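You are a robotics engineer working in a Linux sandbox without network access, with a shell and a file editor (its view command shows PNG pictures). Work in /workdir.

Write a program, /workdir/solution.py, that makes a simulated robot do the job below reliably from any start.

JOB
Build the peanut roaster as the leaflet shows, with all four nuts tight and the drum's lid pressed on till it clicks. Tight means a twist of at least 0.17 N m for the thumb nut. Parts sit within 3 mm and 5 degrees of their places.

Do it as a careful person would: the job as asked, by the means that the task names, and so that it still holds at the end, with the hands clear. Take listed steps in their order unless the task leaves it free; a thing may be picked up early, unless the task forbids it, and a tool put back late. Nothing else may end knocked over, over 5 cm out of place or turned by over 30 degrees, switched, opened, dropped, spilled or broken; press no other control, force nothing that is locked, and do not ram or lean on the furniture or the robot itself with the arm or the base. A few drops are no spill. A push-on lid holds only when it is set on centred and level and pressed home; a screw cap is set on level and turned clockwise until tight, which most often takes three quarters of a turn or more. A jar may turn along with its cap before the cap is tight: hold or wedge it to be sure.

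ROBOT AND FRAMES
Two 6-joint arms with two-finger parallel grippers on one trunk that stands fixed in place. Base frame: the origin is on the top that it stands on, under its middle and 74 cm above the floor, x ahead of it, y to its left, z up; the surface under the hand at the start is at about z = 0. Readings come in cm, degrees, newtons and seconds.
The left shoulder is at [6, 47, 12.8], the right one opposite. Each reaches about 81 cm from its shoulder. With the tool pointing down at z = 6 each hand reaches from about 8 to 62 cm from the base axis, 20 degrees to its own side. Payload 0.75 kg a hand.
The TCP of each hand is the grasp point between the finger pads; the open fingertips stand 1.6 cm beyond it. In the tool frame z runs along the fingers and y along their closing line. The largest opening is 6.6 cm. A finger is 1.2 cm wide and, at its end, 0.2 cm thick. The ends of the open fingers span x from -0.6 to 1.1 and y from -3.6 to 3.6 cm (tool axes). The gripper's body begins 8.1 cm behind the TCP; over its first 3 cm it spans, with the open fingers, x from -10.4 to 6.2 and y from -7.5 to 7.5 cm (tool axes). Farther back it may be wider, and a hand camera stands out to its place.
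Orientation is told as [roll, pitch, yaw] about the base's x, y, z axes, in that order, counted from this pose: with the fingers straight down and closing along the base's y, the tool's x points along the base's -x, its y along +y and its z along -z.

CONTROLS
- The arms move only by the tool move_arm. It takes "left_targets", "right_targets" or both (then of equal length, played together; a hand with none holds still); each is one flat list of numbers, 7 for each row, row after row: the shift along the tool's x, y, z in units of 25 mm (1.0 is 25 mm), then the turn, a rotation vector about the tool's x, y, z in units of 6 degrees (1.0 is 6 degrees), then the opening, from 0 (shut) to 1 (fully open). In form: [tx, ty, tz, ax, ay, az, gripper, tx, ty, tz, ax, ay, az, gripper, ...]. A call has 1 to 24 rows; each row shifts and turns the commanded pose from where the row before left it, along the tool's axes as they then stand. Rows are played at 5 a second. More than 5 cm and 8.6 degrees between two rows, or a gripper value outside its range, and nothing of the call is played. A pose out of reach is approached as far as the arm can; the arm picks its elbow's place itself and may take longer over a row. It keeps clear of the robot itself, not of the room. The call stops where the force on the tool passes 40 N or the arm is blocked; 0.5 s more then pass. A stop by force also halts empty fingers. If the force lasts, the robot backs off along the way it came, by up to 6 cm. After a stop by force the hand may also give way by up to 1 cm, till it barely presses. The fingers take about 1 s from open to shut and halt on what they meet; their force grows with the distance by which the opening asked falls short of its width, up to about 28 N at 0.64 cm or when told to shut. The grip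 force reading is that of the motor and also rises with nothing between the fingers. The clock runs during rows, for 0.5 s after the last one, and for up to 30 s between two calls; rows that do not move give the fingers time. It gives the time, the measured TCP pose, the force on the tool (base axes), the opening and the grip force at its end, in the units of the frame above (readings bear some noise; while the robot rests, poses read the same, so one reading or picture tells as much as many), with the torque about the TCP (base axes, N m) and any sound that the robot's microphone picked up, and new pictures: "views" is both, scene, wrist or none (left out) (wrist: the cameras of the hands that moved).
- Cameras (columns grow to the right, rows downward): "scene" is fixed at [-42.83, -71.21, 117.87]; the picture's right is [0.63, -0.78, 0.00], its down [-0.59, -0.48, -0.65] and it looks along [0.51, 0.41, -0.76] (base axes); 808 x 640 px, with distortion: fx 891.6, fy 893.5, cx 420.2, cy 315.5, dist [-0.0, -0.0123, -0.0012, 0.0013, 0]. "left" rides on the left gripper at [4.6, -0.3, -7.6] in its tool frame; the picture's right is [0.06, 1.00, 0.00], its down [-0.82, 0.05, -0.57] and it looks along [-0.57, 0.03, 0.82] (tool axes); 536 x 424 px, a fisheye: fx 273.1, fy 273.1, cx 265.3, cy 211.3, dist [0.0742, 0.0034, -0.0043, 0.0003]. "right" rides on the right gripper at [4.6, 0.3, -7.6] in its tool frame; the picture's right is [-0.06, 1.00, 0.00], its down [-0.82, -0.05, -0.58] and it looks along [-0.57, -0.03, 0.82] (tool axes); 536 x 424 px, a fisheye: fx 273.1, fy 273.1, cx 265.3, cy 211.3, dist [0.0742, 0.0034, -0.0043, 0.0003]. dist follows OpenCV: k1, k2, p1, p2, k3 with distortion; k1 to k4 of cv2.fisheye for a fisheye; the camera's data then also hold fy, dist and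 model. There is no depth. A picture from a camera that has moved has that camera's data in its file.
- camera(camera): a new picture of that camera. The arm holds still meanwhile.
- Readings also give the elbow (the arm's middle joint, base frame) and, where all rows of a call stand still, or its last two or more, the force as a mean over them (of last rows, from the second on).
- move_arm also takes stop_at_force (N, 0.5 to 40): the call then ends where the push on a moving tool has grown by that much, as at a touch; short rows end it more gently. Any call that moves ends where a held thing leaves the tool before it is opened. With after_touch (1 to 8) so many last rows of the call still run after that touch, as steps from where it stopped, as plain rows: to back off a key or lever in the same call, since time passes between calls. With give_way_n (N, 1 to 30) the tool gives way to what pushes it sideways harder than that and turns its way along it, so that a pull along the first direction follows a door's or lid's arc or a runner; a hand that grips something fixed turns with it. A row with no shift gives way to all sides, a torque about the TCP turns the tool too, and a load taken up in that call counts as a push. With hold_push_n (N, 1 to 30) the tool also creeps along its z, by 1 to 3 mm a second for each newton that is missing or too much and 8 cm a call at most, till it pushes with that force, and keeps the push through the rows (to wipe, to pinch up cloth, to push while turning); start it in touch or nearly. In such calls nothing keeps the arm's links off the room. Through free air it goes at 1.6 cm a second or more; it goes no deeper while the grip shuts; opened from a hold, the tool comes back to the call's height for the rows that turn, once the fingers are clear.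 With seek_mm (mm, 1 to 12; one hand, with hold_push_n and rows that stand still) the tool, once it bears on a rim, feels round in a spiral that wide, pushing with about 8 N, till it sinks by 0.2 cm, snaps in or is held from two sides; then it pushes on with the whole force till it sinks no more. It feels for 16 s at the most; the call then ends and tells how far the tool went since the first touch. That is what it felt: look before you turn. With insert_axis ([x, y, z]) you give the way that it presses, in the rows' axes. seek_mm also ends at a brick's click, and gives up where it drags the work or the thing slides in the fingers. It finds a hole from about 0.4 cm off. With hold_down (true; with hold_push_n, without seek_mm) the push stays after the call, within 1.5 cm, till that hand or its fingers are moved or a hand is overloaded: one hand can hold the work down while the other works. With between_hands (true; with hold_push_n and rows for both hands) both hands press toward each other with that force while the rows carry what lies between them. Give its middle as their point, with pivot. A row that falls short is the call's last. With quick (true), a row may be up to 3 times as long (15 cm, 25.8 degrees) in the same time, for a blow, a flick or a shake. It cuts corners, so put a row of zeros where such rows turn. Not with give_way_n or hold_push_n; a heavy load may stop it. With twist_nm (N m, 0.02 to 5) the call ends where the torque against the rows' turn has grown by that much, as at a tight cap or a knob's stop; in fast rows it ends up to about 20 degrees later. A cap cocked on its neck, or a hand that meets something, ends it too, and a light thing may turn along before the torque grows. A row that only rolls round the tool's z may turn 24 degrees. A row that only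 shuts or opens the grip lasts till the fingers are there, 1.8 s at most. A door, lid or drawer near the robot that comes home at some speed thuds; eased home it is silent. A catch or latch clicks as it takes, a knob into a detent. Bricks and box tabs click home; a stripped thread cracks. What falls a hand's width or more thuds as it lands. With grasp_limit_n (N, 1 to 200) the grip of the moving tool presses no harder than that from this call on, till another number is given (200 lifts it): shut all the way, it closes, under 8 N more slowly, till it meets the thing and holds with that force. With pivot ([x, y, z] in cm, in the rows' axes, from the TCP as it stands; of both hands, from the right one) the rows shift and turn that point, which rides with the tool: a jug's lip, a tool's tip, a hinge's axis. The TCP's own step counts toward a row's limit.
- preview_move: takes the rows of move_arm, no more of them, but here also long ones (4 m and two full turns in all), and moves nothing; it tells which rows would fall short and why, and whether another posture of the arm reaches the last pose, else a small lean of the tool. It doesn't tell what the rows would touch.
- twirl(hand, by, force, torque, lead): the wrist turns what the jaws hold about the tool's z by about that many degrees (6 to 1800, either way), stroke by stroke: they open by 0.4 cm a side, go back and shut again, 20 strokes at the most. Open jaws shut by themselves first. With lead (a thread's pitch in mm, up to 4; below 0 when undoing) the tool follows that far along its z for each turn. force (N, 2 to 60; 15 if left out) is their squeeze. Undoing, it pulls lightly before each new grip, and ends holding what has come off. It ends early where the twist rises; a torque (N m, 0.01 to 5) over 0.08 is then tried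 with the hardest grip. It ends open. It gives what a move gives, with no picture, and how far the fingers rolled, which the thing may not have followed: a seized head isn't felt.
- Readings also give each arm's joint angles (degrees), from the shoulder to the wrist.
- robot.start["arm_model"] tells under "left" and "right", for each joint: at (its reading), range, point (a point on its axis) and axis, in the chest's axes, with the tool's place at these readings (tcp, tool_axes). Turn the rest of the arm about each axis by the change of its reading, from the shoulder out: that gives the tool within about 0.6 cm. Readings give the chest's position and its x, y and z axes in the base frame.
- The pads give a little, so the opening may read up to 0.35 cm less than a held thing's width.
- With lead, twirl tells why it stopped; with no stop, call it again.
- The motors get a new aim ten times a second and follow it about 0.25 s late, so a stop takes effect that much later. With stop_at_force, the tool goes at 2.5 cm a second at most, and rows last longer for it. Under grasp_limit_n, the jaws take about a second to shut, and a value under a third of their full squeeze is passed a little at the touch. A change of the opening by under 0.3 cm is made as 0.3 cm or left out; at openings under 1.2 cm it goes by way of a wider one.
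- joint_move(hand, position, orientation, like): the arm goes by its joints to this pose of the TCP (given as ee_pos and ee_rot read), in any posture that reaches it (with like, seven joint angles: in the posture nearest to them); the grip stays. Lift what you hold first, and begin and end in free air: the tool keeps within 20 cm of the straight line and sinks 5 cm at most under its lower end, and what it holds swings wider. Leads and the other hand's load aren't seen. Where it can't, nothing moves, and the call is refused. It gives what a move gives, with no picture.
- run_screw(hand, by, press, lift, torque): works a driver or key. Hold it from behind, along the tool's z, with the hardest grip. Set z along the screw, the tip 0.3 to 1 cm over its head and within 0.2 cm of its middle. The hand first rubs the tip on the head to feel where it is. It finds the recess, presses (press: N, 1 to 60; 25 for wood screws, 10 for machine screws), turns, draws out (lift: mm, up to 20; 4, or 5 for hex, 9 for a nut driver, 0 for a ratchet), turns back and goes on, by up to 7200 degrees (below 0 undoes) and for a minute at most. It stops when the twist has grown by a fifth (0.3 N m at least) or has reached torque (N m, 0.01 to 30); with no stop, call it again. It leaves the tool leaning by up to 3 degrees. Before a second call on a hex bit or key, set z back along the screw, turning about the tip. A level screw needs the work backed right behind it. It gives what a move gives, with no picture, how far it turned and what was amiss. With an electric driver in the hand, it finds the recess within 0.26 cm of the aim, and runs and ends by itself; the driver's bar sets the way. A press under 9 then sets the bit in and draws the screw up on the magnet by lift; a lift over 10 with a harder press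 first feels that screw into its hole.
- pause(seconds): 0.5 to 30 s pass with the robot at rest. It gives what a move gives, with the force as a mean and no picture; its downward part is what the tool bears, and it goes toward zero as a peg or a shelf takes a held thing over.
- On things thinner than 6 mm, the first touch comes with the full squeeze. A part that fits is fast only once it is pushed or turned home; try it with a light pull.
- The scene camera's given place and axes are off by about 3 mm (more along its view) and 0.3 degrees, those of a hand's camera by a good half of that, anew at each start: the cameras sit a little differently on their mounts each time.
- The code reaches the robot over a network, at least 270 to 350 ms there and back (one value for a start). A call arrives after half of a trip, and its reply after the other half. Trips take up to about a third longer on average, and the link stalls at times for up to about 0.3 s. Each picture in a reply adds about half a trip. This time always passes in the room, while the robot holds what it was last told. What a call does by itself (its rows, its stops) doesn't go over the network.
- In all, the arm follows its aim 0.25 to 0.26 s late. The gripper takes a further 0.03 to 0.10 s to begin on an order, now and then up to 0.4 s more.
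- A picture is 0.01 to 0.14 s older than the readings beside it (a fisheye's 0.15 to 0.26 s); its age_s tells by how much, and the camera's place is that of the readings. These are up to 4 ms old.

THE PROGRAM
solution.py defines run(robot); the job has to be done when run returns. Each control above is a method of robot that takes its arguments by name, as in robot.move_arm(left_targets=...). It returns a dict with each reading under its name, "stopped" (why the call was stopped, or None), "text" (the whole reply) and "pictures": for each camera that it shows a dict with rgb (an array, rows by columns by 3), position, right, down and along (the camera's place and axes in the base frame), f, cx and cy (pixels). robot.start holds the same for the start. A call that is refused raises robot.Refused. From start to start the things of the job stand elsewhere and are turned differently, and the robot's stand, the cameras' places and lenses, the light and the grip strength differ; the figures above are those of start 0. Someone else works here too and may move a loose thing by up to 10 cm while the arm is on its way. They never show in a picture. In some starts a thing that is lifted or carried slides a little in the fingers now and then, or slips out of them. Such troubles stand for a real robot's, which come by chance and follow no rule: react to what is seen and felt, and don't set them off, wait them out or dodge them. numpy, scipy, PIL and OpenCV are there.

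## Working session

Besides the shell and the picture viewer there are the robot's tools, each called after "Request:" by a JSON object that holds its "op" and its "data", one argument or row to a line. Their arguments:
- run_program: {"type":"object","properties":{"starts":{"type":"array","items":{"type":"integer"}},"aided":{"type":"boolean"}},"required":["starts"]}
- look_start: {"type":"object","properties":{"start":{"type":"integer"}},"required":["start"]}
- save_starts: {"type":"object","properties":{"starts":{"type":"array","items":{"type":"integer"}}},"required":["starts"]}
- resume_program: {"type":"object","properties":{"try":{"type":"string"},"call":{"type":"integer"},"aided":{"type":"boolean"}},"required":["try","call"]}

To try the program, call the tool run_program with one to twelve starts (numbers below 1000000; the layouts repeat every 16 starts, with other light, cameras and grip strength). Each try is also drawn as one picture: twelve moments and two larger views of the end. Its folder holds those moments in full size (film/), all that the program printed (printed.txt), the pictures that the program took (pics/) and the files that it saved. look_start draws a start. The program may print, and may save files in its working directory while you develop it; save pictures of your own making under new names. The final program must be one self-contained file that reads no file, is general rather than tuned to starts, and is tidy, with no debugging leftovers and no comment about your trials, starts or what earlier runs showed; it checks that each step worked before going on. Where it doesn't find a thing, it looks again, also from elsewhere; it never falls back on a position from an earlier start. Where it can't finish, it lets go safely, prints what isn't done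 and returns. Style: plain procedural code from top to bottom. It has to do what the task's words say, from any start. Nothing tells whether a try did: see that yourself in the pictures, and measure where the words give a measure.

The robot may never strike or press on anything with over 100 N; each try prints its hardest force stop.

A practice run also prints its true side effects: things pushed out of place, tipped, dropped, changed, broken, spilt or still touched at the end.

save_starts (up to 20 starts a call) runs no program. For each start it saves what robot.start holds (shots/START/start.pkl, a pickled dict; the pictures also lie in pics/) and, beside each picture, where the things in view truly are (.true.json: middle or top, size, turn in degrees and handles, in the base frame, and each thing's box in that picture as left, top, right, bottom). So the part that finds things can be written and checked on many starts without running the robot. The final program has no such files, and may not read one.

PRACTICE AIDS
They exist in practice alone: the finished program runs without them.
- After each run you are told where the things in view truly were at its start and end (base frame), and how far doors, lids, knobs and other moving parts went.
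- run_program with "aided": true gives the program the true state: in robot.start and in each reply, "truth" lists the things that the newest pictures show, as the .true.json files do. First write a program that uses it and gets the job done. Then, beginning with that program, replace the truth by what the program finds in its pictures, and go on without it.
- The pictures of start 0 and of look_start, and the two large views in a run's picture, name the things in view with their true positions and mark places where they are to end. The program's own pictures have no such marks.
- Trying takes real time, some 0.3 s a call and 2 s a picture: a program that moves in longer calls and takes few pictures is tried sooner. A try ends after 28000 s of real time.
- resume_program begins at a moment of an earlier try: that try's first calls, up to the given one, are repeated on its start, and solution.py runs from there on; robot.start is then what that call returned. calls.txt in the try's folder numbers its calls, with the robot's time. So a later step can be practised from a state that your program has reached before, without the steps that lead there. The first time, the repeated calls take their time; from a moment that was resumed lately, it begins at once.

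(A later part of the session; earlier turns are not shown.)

```bash
cd /workdir && cat src/f_survey.py src/g_find.py
```

```text
# ---------------------------------------------------------------- finding the base and calibrating the arms

ARM_DOUBT = np.array([1, 0.7, 0.7, 3, 2, 3, 0.35, 0.35, 0.15, 0.3, 0.4, 0.3, 0.04, 0.04, 0.06, 0.2, 0.2, 0.2])
SCENE_DOUBT = np.array([0.3, 0.3, 0.6, 0.3, 0.3, 0.3])
SIGHTING_NOISE = np.array([0.03, 0.03, 0.04, 0.15, 0.15, 0.1])


def best_fit(views, shape, frames, doubt, blockers=(), **options):
    return max((fit_shape(views, shape, frame, doubt, blockers, **options) for frame in frames), key=lambda fit: fit["score"])


def calibrate_mount(hand, views):
    """Find where the hand's camera sits from how it sees the open fingers."""
    told = ARMS[hand]["told mount"]
    views = [dict(view, camera=told, robot=[]) for view in views]
    slid = sorted((slide_shape(view, OPEN_TIPS, np.eye(4), 14) for view in views[:4]), key=lambda found: -found[0])[0][1]
    tip = np.array([0.4, 0, 1.0])
    starts = [shift(*(apply(slid, tip) - tip + depth * unit(tip - told[:3, 3]))) for depth in (-0.3, 0, 0.3)]
    fit = best_fit(views[::2], OPEN_TIPS, starts, [0.25] * 3 + [0.25] * 3, prior=np.eye(4))
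    ARMS[hand]["mount"] = inv(fit["pose"]) @ told


def search_base(scene):
    """The base's likeliest pose on the table in front of the robot."""
    dark, eye = evidence(scene, "dark", []), scene["camera"][:3, 3]
    found = [slide_shape(scene, SHAPES["base"], shift(33, 0) @ spin(z=yaw), 90, 3 * dark) for yaw in range(-180, 0, 4)]
    starts = []
    for _, frame in sorted(found, key=lambda item: -item[0])[:6]:
        place = eye + (frame[:3, 3] - eye) * eye[2] / (eye[2] - frame[2, 3])
        starts.append(slide_shape(scene, SHAPES["base"], pose(place) @ spin(z=heading(frame[:3, 0])), 8, dark)[1])
    return best_fit([scene], SHAPES["base"], starts, [2, 2, 0.3, 0.3, 0.3, 5])


def sight_base(view, frame, reach):
    """How the view shows the base, where it may be off by reach pixels."""
    shape, starts = SHAPES["base"], [frame]
    if reach:
        roll = view["camera"][:3, 2] * (1 if view["hand"] else 0)
        turned = [pose(frame[:3, 3]) @ spin(*(angle * roll)) @ pose(turn=frame[:3, :3]) for angle in (-6, -3, 0, 3, 6)]
        starts = [found[1] for found in sorted((slide_shape(view, shape, start, reach) for start in turned), key=lambda found: -found[0])[:2]]
    fit = best_fit([view], shape, starts, [2, 2, 2, 4, 4, 4])
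    spread = inv(fit["information"] + 1e-2 * np.eye(6)) + np.diag(SIGHTING_NOISE ** 2)
    return dict(fit, view=view, seen=inv(view["camera"]) @ fit["pose"], weight=np.linalg.cholesky(inv(spread)).T)


def solve_errors(sightings, base, told_scene):
    """The arms' errors, the scene camera's pose and the base's pose that explain the sightings best."""
    def unpack(x):
        errors = {hand: arm_errors(hand, x[18 * i:18 * i + 18] * ARM_DOUBT) for i, hand in enumerate(HANDS)}
        return errors, told_scene @ step_pose(x[36:42] * SCENE_DOUBT), base @ shift(*x[42:44]) @ spin(z=x[44])

    def misses(x):
        errors, scene, frame = unpack(x)
        rows = []
        for sighting in sightings:
            hand = sighting["view"]["hand"]
            camera = true_tool(errors[hand], hand, sighting["view"]["postures"][hand][0]) @ ARMS[hand]["mount"] if hand else scene
            miss = sighting["weight"] @ pose_step(inv(camera @ sighting["seen"]) @ frame)
            rows.append(miss / (1 + miss @ miss / 25) ** 0.35)
        return np.concatenate(rows + [x[:42]])

    solution = least_squares(misses, np.zeros(45), max_nfev=15, ftol=1e-3)
    return unpack(solution.x)


def calibrate(views, scene):
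    """Find the base, and from its pictures how far the arms and cameras are from where they are read."""
    for hand in HANDS:
        calibrate_mount(hand, [view for view in views if view["hand"] == hand])
    learn_table_colour([scene])
    found, told_scene = search_base(scene), scene["camera"]
    base = pose([*found["pose"][:2, 3], 0]) @ spin(z=wrap(heading(found["pose"][:3, 0]) + 90, 180) - 90)
    for reach in (40, 0):
        near = [aim_view(view) for view in views if norm(view["camera"][:2, 3] - base[:2, 3]) < 30] + [scene]
        sightings = [sight_base(view, base, reach) for view in near]
        sightings = [sighting for sighting in sightings if sighting["length"] > 300]
        errors, scene["camera"], base = solve_errors(sightings, base, told_scene)
        for hand in HANDS:
            ARMS[hand]["errors"] = errors[hand]
    WORLD["scene"] = scene["camera"]
    for view in views + [scene]:
        aim_view(view)
    for hand in HANDS:
        learn_table_colour([view for view in views if view["hand"] == hand])
    return base


# ---------------------------------------------------------------- finding things by colour and outline

COLOURS = {"base": "dark", "bar": "dark", "pan": "steel", "drum": "steel", "long": "blue", "short": "blue", "bridge": "red",
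           "bearing": "brass", "nut": "brass", "lid": "brass", "cradle": "wood", "rack": "wood", "leaflet": "paper"}
# Limits of the logarithms of red over green, blue over green and green, counted from those of the table.
HUES = {"dark": (0.035, 0.24, -0.16, 0.14, -9, -0.36), "steel": (0.04, 0.17, -0.12, 0.1, -0.65, 9),
        "blue": (-9, 0.03, 0.12, 9, -9, 9), "red": (0.5, 9, -0.3, 9, -9, 9), "brass": (0.1, 9, -9, -0.54, -9, 9),
        "wood": (0.17, 0.45, -0.52, -0.14, -9, 9), "paper": (0.04, 0.2, -0.15, 0.1, 0.05, 9),
        "table": (-0.1, 0.04, -0.08, 0.06, -0.9, 9)}
FIXTURES = ("base", "cradle", "rack", "leaflet")
RESTS = {"bar": [np.eye(4), spin(x=90), spin(x=-90), spin(x=180)], "pan": [np.eye(4)],
         "long": [np.eye(4), spin(x=90), spin(x=-90)], "short": [np.eye(4), spin(x=90), spin(x=-90)],
         "bridge": [np.eye(4), spin(x=86), spin(x=-86)], "lid": [np.eye(4), spin(x=135)],
         "bearing": [np.eye(4), spin(x=180)] + [spin(x=turn) for turn in (-90, 90)] + [spin(y=turn) for turn in (-90, 90)],
         "nut": [spin(x=turn) for turn in range(-135, 181, 45)],
         "drum": [spin(x=roll) for roll in (0, -25, 25, -55, 55)]}
COUNTS = {"drum": 1, "pan": 1, "long": 2, "short": 2, "bridge": 2, "lid": 1, "bearing": 2, "nut": 4, "bar": 4}
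FLOOR = np.stack(np.meshgrid(np.arange(0, 72, 0.5), np.arange(-68, 68, 0.5), 0.0, indexing="ij"), axis=-1)[:, :, 0]


def hue_of(view):
    levels = np.log(cv2.GaussianBlur(view["lens"]["rgb"].astype(np.float32), (0, 0), 0.8) + 8)
    return cv2.transform(levels, np.float32([[1, -1, 0], [0, -1, 1], [0, 1, 0]]))


def learn_table_colour(views):
    """Note how one camera shows the table, which fills most of its views."""
    points, samples = FLOOR[20::4, 20:-20:4].reshape(-1, 3), []
    for view in views:
        pixels = pixels_of(view, points)
        x, y = pixels[in_picture(view, pixels, 20) & unhidden(view, points, ())].astype(int).T
        samples.append(hue_of(view)[y, x])
    samples = np.vstack(samples)
    greenish = samples[samples[:, 0] < np.percentile(samples[:, 0], 45)]
    alike = np.abs(samples - np.median(greenish, axis=0))[:, :2].max(axis=1) < 0.04
    TABLE_HUES[views[0]["hand"]] = np.median(samples[alike], axis=0)


def colour_map(view, colour):
    """From 0 to 1, how well each pixel has this colour."""
    if "colours" not in view:
        hue, view["colours"] = hue_of(view) - TABLE_HUES[view["hand"]], {}
        for name, limits in HUES.items():
            margin = np.minimum(hue - np.float32(limits[::2]), np.float32(limits[1::2]) - hue) / np.float32([0.04, 0.05, 0.25])
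            view["colours"][name] = (255 * np.clip(0.5 + margin.min(axis=2), 0, 1)).astype(np.uint8)
    return view["colours"][colour] / np.float32(255)


def evidence(view, colour, known):
    """1 where the view shows this colour, -1 where it shows another, 0 where it shows the robot or a known thing."""
    covered = view.setdefault("covered", {})
    if "robot" not in covered:
        robot = view["robot"] + [(ARM_FOOT, shift(*SHOULDERS[hand][:2])) for hand in HANDS]
        covered["robot"] = np.any([grown(silhouette(view, *item), 3) for item in robot], axis=0)
    blind = covered["robot"].copy()
    for thing in known:
        key = thing["pose"].tobytes()
        if COLOURS[thing["kind"]] != "wood":
            if key not in covered:
                outline = grown(silhouette(view, SHAPES[thing["kind"]], thing["pose"]), 2) > 0
                covered[key] = outline & ((colour_map(view, COLOURS[thing["kind"]]) > 0.2) | (thing["kind"] in ("leaflet", "drum")))
            blind |= covered[key]
    return (2 * colour_map(view, colour) - 1) * ~blind


def agreement(views, maps, height):
    """For each place over the floor plan, how far the views agree that it has the colour."""
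    sums, weights = 0, 0.7
    for view, colour in zip(views, maps):
        pixels = pixels_of(view, FLOOR + [0, 0, height]).astype(np.float32)
        votes = cv2.remap(colour, pixels, None, cv2.INTER_LINEAR) * in_picture(view, pixels, 12)
        sums, weights = sums + votes, weights + np.abs(votes)
    return sums / weights


def find_table_edge(views):
    """How far to the left the table goes."""
    table = agreement(views, [evidence(view, "table", []) for view in views], 0)[30:-10].mean(axis=0)
    return FLOOR[0, np.argmax(np.cumsum(np.where(FLOOR[0, :, 1] < 50, 1, table))), 1]


def spots(views, maps, known, heights, size, count):
    """The places on the table where a patch of about this size has the colour, the best first."""
    usable = (FLOOR[..., 1] < WORLD["edge"]) & (np.min([norm(FLOOR - SHOULDERS[hand], axis=2) for hand in HANDS], axis=0) < 70)
    usable &= norm(FLOOR, axis=2) > 7
    for leaflet in (thing for thing in known if thing["kind"] == "leaflet"):
        x, y, _ = np.moveaxis(apply(inv(leaflet["pose"]), FLOOR), 2, 0)
        usable &= (x < -0.5) | (np.abs(y) > 21.5)
    layers = [np.maximum(agreement(views, maps, height), 0) * usable for height in heights]
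    layers = [cv2.GaussianBlur(layer, (0, 0), size) - 0.7 * cv2.GaussianBlur(layer, (0, 0), 2.5 * size) for layer in layers]
    best, level, found = np.max(layers, axis=0), np.argmax(layers, axis=0), []
    while len(found) < count and best.max() > 0.03:
        at = np.unravel_index(best.argmax(), best.shape)
        found.append(FLOOR[at] + [0, 0, heights[level[at]]])
        best[norm(FLOOR - FLOOR[at], axis=2) < 1 + min(1.5 * size, 2.5)] = 0
    return found


def best_views(views, place, radius, count):
    """The numbers of the views that show most of a ball round the place."""
    points = place + radius * 0.7 * box(-1, 1, -1, 1, 0, 0.3)
    worth = [np.mean(in_picture(view, pixels_of(view, points), 10) & unhidden(view, points, ())) ** 2
             * view["lens"]["f"] * (view["camera"][2, 3] - place[2]) / np.sum((view["camera"][:3, 3] - place) ** 2) for view in views]
    return [i for i in np.argsort(worth)[::-1][:count] if worth[i] > 0.5]


def colour_fit(views, maps, shape, frame):
    """How far the colour fills the shape's outline and stops there."""
    sums = np.zeros((2, 2))
    for view, colour in zip(views, maps):
        inside = silhouette(view, shape, frame)
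        for row, mask in zip(sums, (inside, grown(inside, 4) - grown(inside, 1))):
            votes = colour[mask > 0]
            row += votes.sum(), np.abs(votes).sum() + 0.15 * len(votes) + 1
    return sums[0, 0] / sums[0, 1] - 0.5 * sums[1, 0] / sums[1, 1]


def resting(kind, turn, place, ground):
    """The pose of a thing turned so, with its middle over the place and its lowest point (the drum: its axis) at this height."""
    corners = np.zeros((1, 3)) if kind == "drum" else apply(turn, SHAPES[kind]["corners"])
    x, y, _ = (corners.min(axis=0) + corners.max(axis=0)) / 2
    return shift(place[0] - x, place[1] - y, ground - corners[:, 2].min()) @ turn


def blockers_near(things, place, reach):
    return [(SHAPES[thing["kind"]], thing["pose"]) for thing in things
            if norm(apply(thing["pose"], SHAPES[thing["kind"]]["middle"]) - place) < reach + SHAPES[thing["kind"]]["radius"]]


def squared(kind, frame):
    """The same pose, with a round part turned about its own axis till its x axis lies level."""
    if kind not in ("nut", "lid") or frame[2, 2] > 0.995:
        return frame
    level = unit(np.cross(UP, frame[:3, 2]))
    return pose(frame[:3, 3], np.c_[level, np.cross(frame[:3, 2], level), frame[:3, 2]])


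def judge(kind, frame, views, maps, known, spreads=(3, 2, 2, 1.5, 1, 1)):
    """Fit a thing of this kind from a pose near its own, and tell how convincing that is."""
    shape = SHAPES[kind]
    doubt = [1, 1, 0.03, 0.1, 0.1, 5] if kind in FIXTURES else [1, 1, 1, 12, 12, 12]
    fit = fit_shape(views, shape, frame, doubt, blockers_near(known, frame[:3, 3], shape["radius"] + 8), spreads)
    fit["pose"] = squared(kind, fit["pose"])
    sunk = max(0.0, -0.3 - apply(fit["pose"], shape["corners"])[:, 2].min())
    return dict(fit, kind=kind, merit=fit["score"] + 0.3 * colour_fit(views, maps, shape, fit["pose"]) - 0.2 * sunk - 0.04 * (fit["pose"][2, 2] < -0.4))


def search_near(kind, place, views, maps, known, turns, grounds):
    """The likeliest pose of a thing of this kind near the place."""
    shape = SHAPES[kind]
    chosen = best_views(views, place, min(shape["radius"], 8), 10 if kind == "drum" else 6)
    if not chosen:
        return {"merit": -1.0}
    views, maps, rises = [views[i] for i in chosen], [maps[i] for i in chosen], np.array(grounds) - grounds[0]
    rough = [slide_jointly(views[:4], maps, shape, resting(kind, turn, place, grounds[0]), 1 + min(0.45 * shape["radius"], 4), rises)
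             for turn in turns]
    fine, twist = [], min(20 / shape["radius"], 5)
    for _, frame in sorted(rough, key=lambda found: -found[0])[:6]:
        middle = apply(frame, shape["middle"])
        turned = [shift(*middle) @ spin(z=yaw) @ shift(*-middle) @ frame for yaw in (-twist, 0, twist)]
        fine.append(max((slide_jointly(views, maps, shape, start, 1.3, (-0.5, 0, 0.5)) for start in turned), key=lambda found: found[0]))
    fits = [judge(kind, frame, views, maps, known) for _, frame in sorted(fine, key=lambda found: -found[0])[:3]]
    best = max(fits, key=lambda fit: fit["merit"])
    if kind == "drum":
        best = max(best, judge(kind, best["pose"] @ spin(z=180), views, maps, known), key=lambda fit: fit["merit"])
    return best


def turns_of(kind):
    """The ways in which a part may lie."""
    step = 30 if kind in ("nut", "lid") else 15 if kind == "bearing" else 10
    round_about = kind in ("nut", "lid")
    return [spin(z=yaw) @ rest for rest in RESTS[kind] for yaw in range(0, 360 if kind == "lid" else 180, step)
            if yaw == 0 or not round_about or abs(rest[2, 2]) < 0.99]


def find_parts(kind, count, views, known, hints=()):
    """Up to so many parts of a kind that are none of the known things."""
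    shape, found, tried = SHAPES[kind], [], {}
    heights = {"drum": (5, 8), "long": (0.5, 2.5, 4.5), "short": (0.5, 2.5, 4.5)}.get(kind, (0.8, 1.7, 2.6))
    size = 1.3 if kind == "bar" else 0.6 * shape["radius"] ** 0.8
    grounds = (4.3, 5.3, 6.5, 7.8) if kind == "drum" else (0, 0.5, 1)
    while len(found) < count:
        maps = [evidence(view, COLOURS[kind], known + found) for view in views]
        best = {"merit": FOUND - 0.08 * (kind == "drum")}
        for place in list(hints) + spots(views, maps, known, heights, size, count - len(found) + 7):
            key = tuple(place)
            if key not in tried:
                tried[key] = search_near(kind, place, views, maps, known + found, turns_of(kind), grounds)
            fit = tried[key]
            if fit["merit"] > best["merit"] and is_apart(fit, known + found):
                best = fit
            if best["merit"] > SURE - 0.15 * (kind == "drum"):
                break
        if "pose" not in best:
            break
        found.append(best)
    return found


def is_apart(thing, others):
    """Whether the thing does not lie deep in one of the others."""
    shape = SHAPES[thing["kind"]]
    for other in others:
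        points = apply(inv(other["pose"]) @ thing["pose"], shape["skin"])
        if np.mean(depth_outside(SHAPES[other["kind"]], points) < (0.15 if COLOURS[other["kind"]] == COLOURS[thing["kind"]] else -0.1)) > 0.4:
            return False
    return True


def find_board(kind, side, views, known):
    """The wooden board on this side."""
    maps = [evidence(view, "wood", known) for view in views]
    wood = ((agreement(views, maps, 1) > -0.3) * (side * FLOOR[..., 1] > 0)).astype(np.float32)
    offsets, guesses = FLOOR[:101, :101] - FLOOR[50, 50], []
    for yaw in range(-45, 45):
        beyond = (np.abs(apply(spin(z=-yaw), offsets)) - SHAPES[kind]["corners"].max(axis=0))[..., :2].max(axis=2)
        merits = cv2.filter2D(wood, -1, (np.clip(-2 * beyond, -1, 1) * (np.abs(beyond) < 3)).astype(np.float32), borderType=cv2.BORDER_CONSTANT)
        guesses.append((merits.max(), pose(FLOOR[np.unravel_index(merits.argmax(), merits.shape)]) @ spin(z=yaw)))
    frame = max(guesses, key=lambda guess: guess[0])[1]
    chosen = best_views(views, frame[:3, 3], 10, 8)
    views, maps = [views[i] for i in chosen], [maps[i] for i in chosen]
    return judge(kind, slide_jointly(views, maps, SHAPES[kind], frame, 0.6, [0])[1], views, maps, known)


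def find_leaflet(views, known):
    maps = [evidence(view, "paper", known) for view in views]
    return search_near("leaflet", np.array([60.0, 1, 12]), views, maps, known, [spin(z=yaw) for yaw in range(-20, 21, 4)], [0])


def find_racked_panels(rack, views, known):
    """The panels that stand in the rack's slots."""
    panels = [{"kind": kind, "pose": rack["pose"] @ shift(x, y, 1)} for kind, x, y in RACK_SLOTS]
    for _ in range(2):
        for number, panel in enumerate(panels):
            others = known + panels[:number] + panels[number + 1:]
            near = [views[i] for i in best_views(views, panel["pose"][:3, 3] + 3 * UP, 6, 6)]
            maps = [evidence(view, "blue", others) for view in near]
            blockers = blockers_near(others, panel["pose"][:3, 3], 12)
            frame = slide_jointly(near, maps, SHAPES[panel["kind"]], panel["pose"], 0.6, [0], blockers)[1]
            panels[number] = judge(panel["kind"], frame, near, maps, others)
    return [panel for panel in panels if panel["merit"] > FOUND - 0.08]


TABLE_HUES = {}
FOUND, SURE = 0.58, 0.78
```

```bash
cd /workdir && cat src/h_plan.py
```

```text
# ---------------------------------------------------------------- room and routes

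PARK = np.array([10.0, -15, 105, 0, 90, 0])


def other_hand(hand):
    return HANDS[1 - HANDS.index(hand)]


def body_of(thing):
    return body(SHAPES[thing["kind"]], thing["pose"])


def arm_bodies(hand, q):
    """The arm at these joint readings, with what it holds."""
    arm = ARMS[hand]
    tool = true_tool(arm["errors"], hand, q)
    bodies = hand_bodies(tool, max(arm["opening"], arm["held"]["width"] if arm["held"] else 0)) + link_bodies(hand, q)
    return bodies + ([body(SHAPES[arm["held"]["part"]["kind"]], tool @ arm["held"]["grip"])] if arm["held"] else [])


def surroundings(*leave_out):
    """Everything but the arms, what they hold and the things to leave out."""
    leave_out += tuple(arm["held"]["part"] for arm in ARMS.values() if arm["held"])
    fixed = [(TABLE, np.eye(4)), (BACK_WALL, np.eye(4)), (POLE, np.eye(4)), (WALL, shift(y=WORLD["edge"] + 2.5))]
    fixed += [(ARM_FOOT, shift(*SHOULDERS[hand][:2])) for hand in HANDS]
    return [body(*item) for item in fixed] + [body_of(thing) for thing in WORLD["things"] if not any(thing is out for out in leave_out)]


def obstacles_for(hand):
    return surroundings() + arm_bodies(other_hand(hand), read_joints(other_hand(hand)))


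def strain(q, tools):
    """How awkward these joint readings and tool poses are; endless where the arm cannot take them."""
    lean = np.arccos(np.clip(-tools[..., 2, 2], -1, 1))
    near_limits = np.exp((JOINT_LOW - q) / 7) + np.exp((q - JOINT_HIGH) / 7)
    cost = lean ** 2 + near_limits @ [1, 1, 2, 1, 2, 1] + (q[..., 3] / 120) ** 2 + (q[..., 5] / 300) ** 2
    return np.where(within_reach(q), cost, np.inf)


def lifted(hand, q, height):
    """Joint readings that have the tool so much higher, drawn in toward the shoulder as far as that takes."""
    tool = true_tool(ARMS[hand]["errors"], hand, q)
    inward = unit((SHOULDERS[hand] - tool[:3, 3]) * [1, 1, 0])
    for pull in np.arange(0, 1.5 * height, 1.0):
        higher = joints_to(hand, shift(*(height * UP + pull * inward)) @ tool)
        if within_reach(higher) and np.abs(higher - q).max() < 70:
            return higher
    return q


def is_clear(hand, corners, obstacles, margin, end_margins):
    """Whether the way through the corners keeps its distance, which may be less near its ends."""
    steps = [corners[0]] + short_rows(hand, corners[0], corners[1:], stride=max(1.5, margin), turn=8)
    places = np.array([tool_at(hand, q)[:3, 3] for q in steps])
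    gone = np.r_[0, np.cumsum(norm(np.diff(places, axis=0), axis=1))]
    needs = np.minimum(margin, np.minimum(0.6 * end_margins[0] + 0.15 * gone, 0.6 * end_margins[1] + 0.15 * (gone[-1] - gone)))
    order = np.argsort(np.arange(len(steps)) % 4, kind="stable")
    return all(clearance(arm_bodies(hand, steps[i]), obstacles, needs[i]) >= needs[i] for i in order)


def route(hand, goal):
    """Corners of a free way for the arm to the joint readings goal."""
    start, obstacles = read_joints(hand), obstacles_for(hand)
    end_margins = [clearance(arm_bodies(hand, q), obstacles, 3) for q in (start, goal)]
    end_margins = [margin if margin > 0 else margin / 0.5 - 0.1 for margin in end_margins]
    chance = np.random.default_rng(0)
    for margin in (3.0, 1.5, 0.8):
        ways = [[]] + [[lifted(hand, start, a), lifted(hand, goal, b)] for a, b in ((4, 4), (8, 8), (4, 12), (12, 4), (14, 14), (22, 22))]
        for _ in range(12 if margin > 1 else 60):
            ends = [lifted(hand, q, chance.uniform(3, 14)) for q in (start, goal)]
            middle = (start + goal + PARK * SIGNS[hand] * 2) / 4 + chance.normal(size=6) * [15, 12, 12, 20, 20, 20]
            middles = [middle] if chance.random() < 0.5 else [np.r_[middle[:3], end[3], middle[4], end[5]] for end in ends]
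            ways.append([ends[0], *np.clip(middles, JOINT_LOW + 3, JOINT_HIGH - 3), ends[1]])
        for way in ways:
            if is_clear(hand, [start] + way + [goal], obstacles, margin, end_margins):
                return way + [goal]
    raise Trouble("no free way for the %s arm" % hand)


# ---------------------------------------------------------------- grasps

LIFT = 5.0
ENTRY = {"pan": 0.3, "bar": 0.6, "long": 5.2, "short": 5.2, "bridge": 2.0, "nut": 0.6, "bearing": 2.25, "drum": 1.6, "lid": 0.75}


def pinches(points, closing, width, depths, cost=0.0, tilts=range(-180, 180, 15), final=True, middle=0.35):
    """Grasps that close along one direction at these points of a part, with the tips so deep beyond them."""
    closing, found = np.array(closing, float), []
    down = -UP if closing[2] == 0 else np.array([0.0, 1.0, 0.0])
    for point in points:
        for way in (closing, -closing):
            upright = pose(point, np.c_[np.cross(way, down), way, down])
            found += [{"frame": upright @ spin(y=tilt) @ shift(-middle, 0, depth - 1.5), "width": width, "final": final,
                       "cost": cost + 0.03 * point[0] ** 2 + 1.5 * (depths[0] - depth) + 0.5 * np.radians(tilt if final else 0) ** 2}
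                      for tilt in tilts for depth in depths]
    return found


def all_grasps():
    x_axis, y_axis, z_axis = np.eye(3)
    around = [spin(z=yaw)[:3, 0] for yaw in range(0, 180, 15)]
    leaning, along = range(-60, 61, 10), (0, -1.8, 1.8, -3.4, 3.4)
    grasps = {
        "bar": pinches([(x, 0, 1.2) for x in along], y_axis, 0.8, (0.7, 0.35, -0.05))
        + pinches([(x, 0, 1.0) for x in along], z_axis, 2.0, (0.2, 0), final=False)
        + pinches([(x, 0, 1.21) for x in (-4.45, 4.45)], z_axis, 1.58, (0.2, 0), final=False),
        "pan": pinches([(x, y, 1.3) for x in (0, -3.2, 3.2) for y in (-4.25, 4.25)], y_axis, 0.3, (0.65,), tilts=leaning)
        + pinches([(x, 0, 1.3) for x in (-7.1, 7.1)], x_axis, 0.3, (0.65,), tilts=leaning),
        "bridge": pinches([(0, 0, 2.9)], y_axis, 1.36, (1.0,)) + pinches([(0, 0, 4.4)], x_axis, 4.14, (0.9, 0.4), 0.2),
        "bearing": pinches([(0, 0, 0.65)], y_axis, 2.2, (0.4,), tilts=range(-120, 121, 15))
        + pinches([(0, 0, 1.6)], x_axis, 2.2, (0.8, 0.3), 1.0, final=False)
        + pinches([(-1.1, 0, 1.8), (1.1, 0, 1.8)], y_axis, 2.2, (0.5,), 1.0, final=False),
        "nut": [grasp for way in around for grasp in pinches([(0, 0, 1.0)], way, 2.4, (0.45,), tilts=[0], middle=0.3)
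                + pinches([(0, 0, 0.95)], way, 2.4, (0.4,), 0.2, [tilt for tilt in range(-180, 180, 10) if tilt], False)],
        "lid": [grasp for way in around for grasp in pinches([(0, 0, 1.95)], way, 1.4, (0.6,), tilts=leaning)
                + pinches([(0, 0, 0.6)], way, 4.62, (0.3,), 1.0, range(-180, 180, 30), False)],
        "drum": [grasp for way in around for grasp in pinches([(0, 0, 5.15)], way, 4.06, (0.7, 0.3), abs(way[1]), range(-90, 91, 10))]}
    for kind, places in (("long", along), ("short", (0, -1.5, 1.5, -3, 3))):
        grasps[kind] = (pinches([(x, 0, 4.0) for x in places], y_axis, 0.3, (1.1,))
                        + pinches([(x, 0, 2.55) for x in places], z_axis, 5.1, (0.03,), final=False))
    return grasps


GRASPS = all_grasps()


def grasp_costs(hand, frame, grasps):
    """What it costs the hand to hold a part at this pose by each of the grasps, and to lift it."""
    tools = frame @ np.array([grasp["frame"] for grasp in grasps])
    low, high = joints_to(hand, tools), joints_to(hand, shift(z=LIFT) @ tools)
    cost = (strain(low, tools) + strain(high, tools)) / 2
    return np.where((np.abs(high - low).max(axis=1) < 30) & (tools[:, 2, 2] < -0.15), cost, np.inf)


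def grasp_room(hand, kind, frame, grasp, obstacles, spare_widths):
    """The cost of the hand's nearness to other things in this grasp, and the best opening of its fingers."""
    tool, best = frame @ grasp["frame"], (np.inf, None)
    links = link_bodies(hand, joints_to(hand, tool))
    for spare in spare_widths:
        opening = min(grasp["width"] + spare, OPEN)
        least = clearance(hand_bodies(tool, opening), obstacles, 0.3)
        if least > 0.06 and clearance(hand_bodies(tool, opening), [body(SHAPES[kind], frame)], 0.1) > 0.05:
            above = min(clearance(hand_bodies(shift(z=rise) @ tool, opening) + links, obstacles, 1.0) for rise in (0.8, 2.5, LIFT))
            if above > 0.1:
                best = min(best, (0.03 / least + 0.4 / above + 0.8 / spare - 0.9, opening))
            if above > 0.8:
                break
    return best


def cheapest(costs, extra_cost, best=np.inf, slack=0.05):
    """About the least sum, if under best, of a known cost and an extra one that is dear to work out, and its place in costs."""
    where = None
    for flat in np.argsort(costs, axis=None):
        at = np.unravel_index(flat, costs.shape)
        if costs[at] >= best - slack:
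            break
        total = costs[at] + extra_cost(*at)
        if total < best:
            best, where = total, at
    return best, where


def remembered(function):
    known = {}
    return lambda *key: known[key] if key in known else known.setdefault(key, function(*key))


def picks_of(hand, part, frame):
    """The grasps by which the hand holds the part or might take it at this pose, their costs and a check of their room."""
    held, kind = ARMS[hand]["held"], part["kind"]
    if frame is None:
        grasps = [dict(held, frame=inv(held["grip"]))] if held else []
        return grasps, np.zeros(len(grasps)), lambda number: (0.0, None)
    grasps, obstacles = GRASPS[kind], surroundings(part)
    costs = grasp_costs(hand, frame, grasps) + [grasp["cost"] for grasp in grasps]
    return grasps, costs, remembered(lambda number: grasp_room(hand, kind, frame, grasps[number], obstacles, (2.2, 1.4, 0.8)))


def places_of(hand, part, grasps, targets, final):
    """The costs of setting the part down at each target by each grasp, and a check of their room."""
    obstacles = surroundings(part)
    costs = np.array([grasp_costs(hand, target, grasps) for target in targets])
    if final:
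        frames = shift(z=ENTRY[part["kind"]]) @ np.array([grasp["frame"] for grasp in grasps])
        elbows = np.array([joints_to(hand, target @ frames)[:, 2] for target in targets])
        costs = 2 * costs + np.exp((52 - elbows) / 14) + np.where([grasp["final"] for grasp in grasps], 0, np.inf)
    return costs, remembered(lambda t, g: grasp_room(hand, part["kind"], targets[t], grasps[g], obstacles, (1.4, 0.8)))


def plan_direct(part, frame, targets, final):
    """The best way for one hand to take the part from the frame (None: it is held) to one of the targets."""
    best = {"cost": np.inf}
    for hand in HANDS:
        grasps, pick_costs, pick_room = picks_of(hand, part, frame)
        if np.isfinite(pick_costs).any():
            costs, place_room = places_of(hand, part, grasps, targets, final)
            cost, at = cheapest(costs + pick_costs, lambda t, g: pick_room(g)[0] + (place_room(t, g)[0] if pick_room(g)[0] < np.inf else 0), best["cost"])
            if at:
                best = {"cost": cost, "hand": hand, "grasp": grasps[at[1]], "opening": pick_room(at[1])[1],
                        "target": targets[at[0]], "release": place_room(*at)[1], "final": final}
    return best


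def free_spots(part, count):
    """Places on the bare table, within reach of both arms, where there is room for the part and the fingers."""
    obstacles, radius = surroundings(part)[1:], SHAPES[part["kind"]]["radius"]
    probe = make_shape([lathe([(radius, 0.2), (radius, 3)], sides=12)], spacing=1)
    worth = {}
    for place in FLOOR[20:100:3, 96:178:3].reshape(-1, 3):
        reach = max(norm((place - SHOULDERS[hand])[:2]) for hand in HANDS)
        room = clearance([body(probe, pose(place))], obstacles, 4.5)
        if room > 1:
            worth[tuple(place)] = room - 0.4 * max(reach - 52, 0) - 0.3 * max(15 - place[0], 0) - 0.02 * reach
    found = []
    for place in sorted(worth, key=worth.get, reverse=True):
        if len(found) < count and all(norm(np.subtract(place, other)) > 4 for other in found):
            found.append(place)
    return found


def plan_stopover(part, frame, targets):
    """The best way to set the part down where it can be taken to its targets, or else where it lies more as it should."""
    kind, best = part["kind"], {"cost": np.inf}
    if kind == "drum":
        rolled = [plan_direct(part, frame, [targets[0] @ spin(x=side * roll)], False) for roll in (15, 30, 45, 60) for side in (-1, 1)]
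        return min((dict(plan, cost=plan["cost"] + number, seated=True) for number, plan in enumerate(rolled)), key=lambda plan: plan["cost"])
    rests = {"nut": [spin(x=tilt) for tilt in (0, 20, 42, 90)], "lid": [spin(x=tilt) for tilt in (0, 25)],
             "bearing": [np.eye(4), spin(x=15), spin(x=-15), spin(x=90), spin(x=-90), spin(y=90), spin(y=-90)]}.get(kind, [np.eye(4)])
    for rest in rests:
        for place in free_spots(part, 3):
            stops = [resting(kind, spin(z=yaw) @ rest, place, 0) for yaw in range(0, 360, 30)]
            while stops:
                plan = plan_direct(part, frame, stops, False)
                if plan["cost"] >= best["cost"]:
                    break
                stops = [stop for stop in stops if stop is not plan["target"]]
                settled = resting(kind, spin(z=heading(plan["target"][:3, 0])), place, 0) if rest[2, 2] > 0.9 else plan["target"]
                plan["cost"] += min(plan_direct(part, settled, targets, True)["cost"], 50)
                best = min(best, plan, key=lambda plan: plan["cost"])
                if plan["cost"] < 50 or kind in ("nut", "lid"):
                    break
        if best["cost"] < np.inf:
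            break
    return best


def plan_meeting(kind, giver, given, taken):
    """The best pose in the air for a part that the giver holds by one grasp and the other hand is to take by another."""
    taker, obstacles = other_hand(giver), surroundings()
    hands = hand_bodies(given["frame"], given["width"] + 1.5)
    room = min(clearance(hand_bodies(taken["frame"] @ shift(z=-back), min(taken["width"] + spare, OPEN)), hands, 1.5)
               for back, spare in ((0, 0), (0, 2), (2.5, 2), (5, OPEN)))
    if room < 0.5 or clearance(hand_bodies(taken["frame"], min(taken["width"] + 1, OPEN)), [body(SHAPES[kind], np.eye(4))], 0.1) < 0.05:
        return np.inf, None
    frames = MEETINGS @ shift(*-SHAPES[kind]["middle"])
    tools = {giver: frames @ given["frame"], taker: frames @ taken["frame"]}
    joints = {hand: joints_to(hand, tools[hand]) for hand in HANDS}
    costs = sum(strain(joints[hand], tools[hand]) + strain(joints_to(hand, tools[hand] @ shift(z=-6)), tools[hand]) for hand in HANDS) / 4

    def crowding(number):
        arms = [hand_bodies(tools[hand][number], 2) + link_bodies(hand, joints[hand][number]) for hand in HANDS]
        free = min(clearance(arms[0] + arms[1], obstacles, 2), clearance(arms[0][2:], arms[1][3:], 2), clearance(arms[0][3:], arms[1], 2))
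        return 0 if free >= 2 else np.inf

    cost, at = cheapest(costs, crowding, 4)
    return (cost + 2 / room, frames[at]) if at else (np.inf, None)


MEETINGS = np.array([pose(place, turn) for place in ((22, 0, 24), (30, 0, 26)) for turn in Rotation.random(1500, random_state=0).as_matrix()])


def plan_handover(part, frame, targets):
    """The best way to pass the part through the air to the hand that sets it down, or failing that just to the other hand."""
    kind, best = part["kind"], {"cost": np.inf}
    for giver in HANDS:
        grasps, pick_costs, pick_room = picks_of(giver, part, frame)
        if not np.isfinite(pick_costs).any():
            continue
        choices = GRASPS[kind]
        costs, place_room = places_of(other_hand(giver), part, choices, targets, True)
        take_costs = np.minimum(costs.min(axis=0), [30 if grasp["final"] else 40 for grasp in choices]) + [grasp["cost"] for grasp in choices]
        apart = True
        for back, least in ((-1, 3), (10, 14)):
            given, taken = ([apply(grasp["frame"], [0, 0, -back]) for grasp in each] for each in (grasps, choices))
            apart = apart & (norm(np.array(given)[:, None] - taken, axis=2) > least)
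        meeting = remembered(lambda g, t: plan_meeting(kind, giver, grasps[g], choices[t]))

        def extra_cost(g, t):
            cost = pick_room(g)[0]
            cost += place_room(costs[:, t].argmin(), t)[0] if cost < np.inf and costs[:, t].min() < 30 else 0
            return cost + meeting(g, t)[0] - 1.5 if cost < np.inf else cost

        cost, at = cheapest(np.where(apart, pick_costs[:, None] + take_costs, np.inf), extra_cost, best["cost"], 0.4)
        if at:
            best = {"cost": cost, "hand": giver, "grasp": grasps[at[0]], "opening": pick_room(at[0])[1],
                    "meeting": meeting(*at)[1], "taken": choices[at[1]]}
    return best


def holder_of(part):
    return next((hand for hand in HANDS if ARMS[hand]["held"] and ARMS[hand]["held"]["part"] is part), None)


def plan_for(part, targets):
    """The next leg of the part's way to one of the targets."""
    frame = None if holder_of(part) else part["pose"]
    plan = plan_direct(part, frame, targets, True)
    if plan["cost"] > 12:
        detour = (plan_handover if part["kind"] in ("bar", "long", "short") else plan_stopover)(part, frame, targets)
        plan = min(plan, dict(detour, cost=detour["cost"] + 6), key=lambda plan: plan["cost"])
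    return plan


def loose_parts(kind):
    return [thing for thing in WORLD["things"] if thing["kind"] == kind and "seat" not in thing and not thing.get("lost")]


def easiest(kind, targets):
    """The loose part of this kind that is best taken next, and the plan for it."""
    best, chosen = {"cost": np.inf}, None
    for planner in (lambda part: plan_direct(part, part["pose"], targets, True), lambda part: plan_for(part, targets)):
        for part in sorted(loose_parts(kind), key=lambda part: norm(part["pose"][:3, 3] - targets[0][:3, 3])):
            plan = planner(part)
            if plan["cost"] < best["cost"]:
                best, chosen = plan, part
            if best["cost"] < 12:
                return chosen, best
    return chosen, best


def seats_in_order():
    """For each step of the leaflet, the kind of part and its pose on the base."""
    ends, posts = (POST_X, -POST_X), [(x, y) for x in (POST_X, -POST_X) for y in (POST_Y, -POST_Y)]
    return ([("pan", shift(z=1))] + [("bar", shift(x, 0, 1.98) @ spin(z=90)) for x in (4.8, 1.6, -1.6, -4.8)]
            + [("long", shift(0, y, 1)) for y in (POST_Y, -POST_Y)] + [("short", shift(x, 0, 1) @ spin(z=90)) for x in ends[::-1]]
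            + [("bridge", shift(x, 0, 6.2) @ spin(z=90)) for x in ends[::-1]] + [("nut", shift(x, y, 7.6)) for x, y in posts]
            + [("bearing", shift(x, 0, 9.97) @ spin(z=90)) for x in ends] + [("drum", shift(z=11.3)), ("lid", shift(z=16.45))])


def targets_for(kind, seat):
    """The poses in which a part of this kind sits in the seat."""
    step = {"drum": 360, "nut": 15, "lid": 15}.get(kind, 180)
    return [seat @ spin(z=yaw) for yaw in range(0, 360, step)]
```

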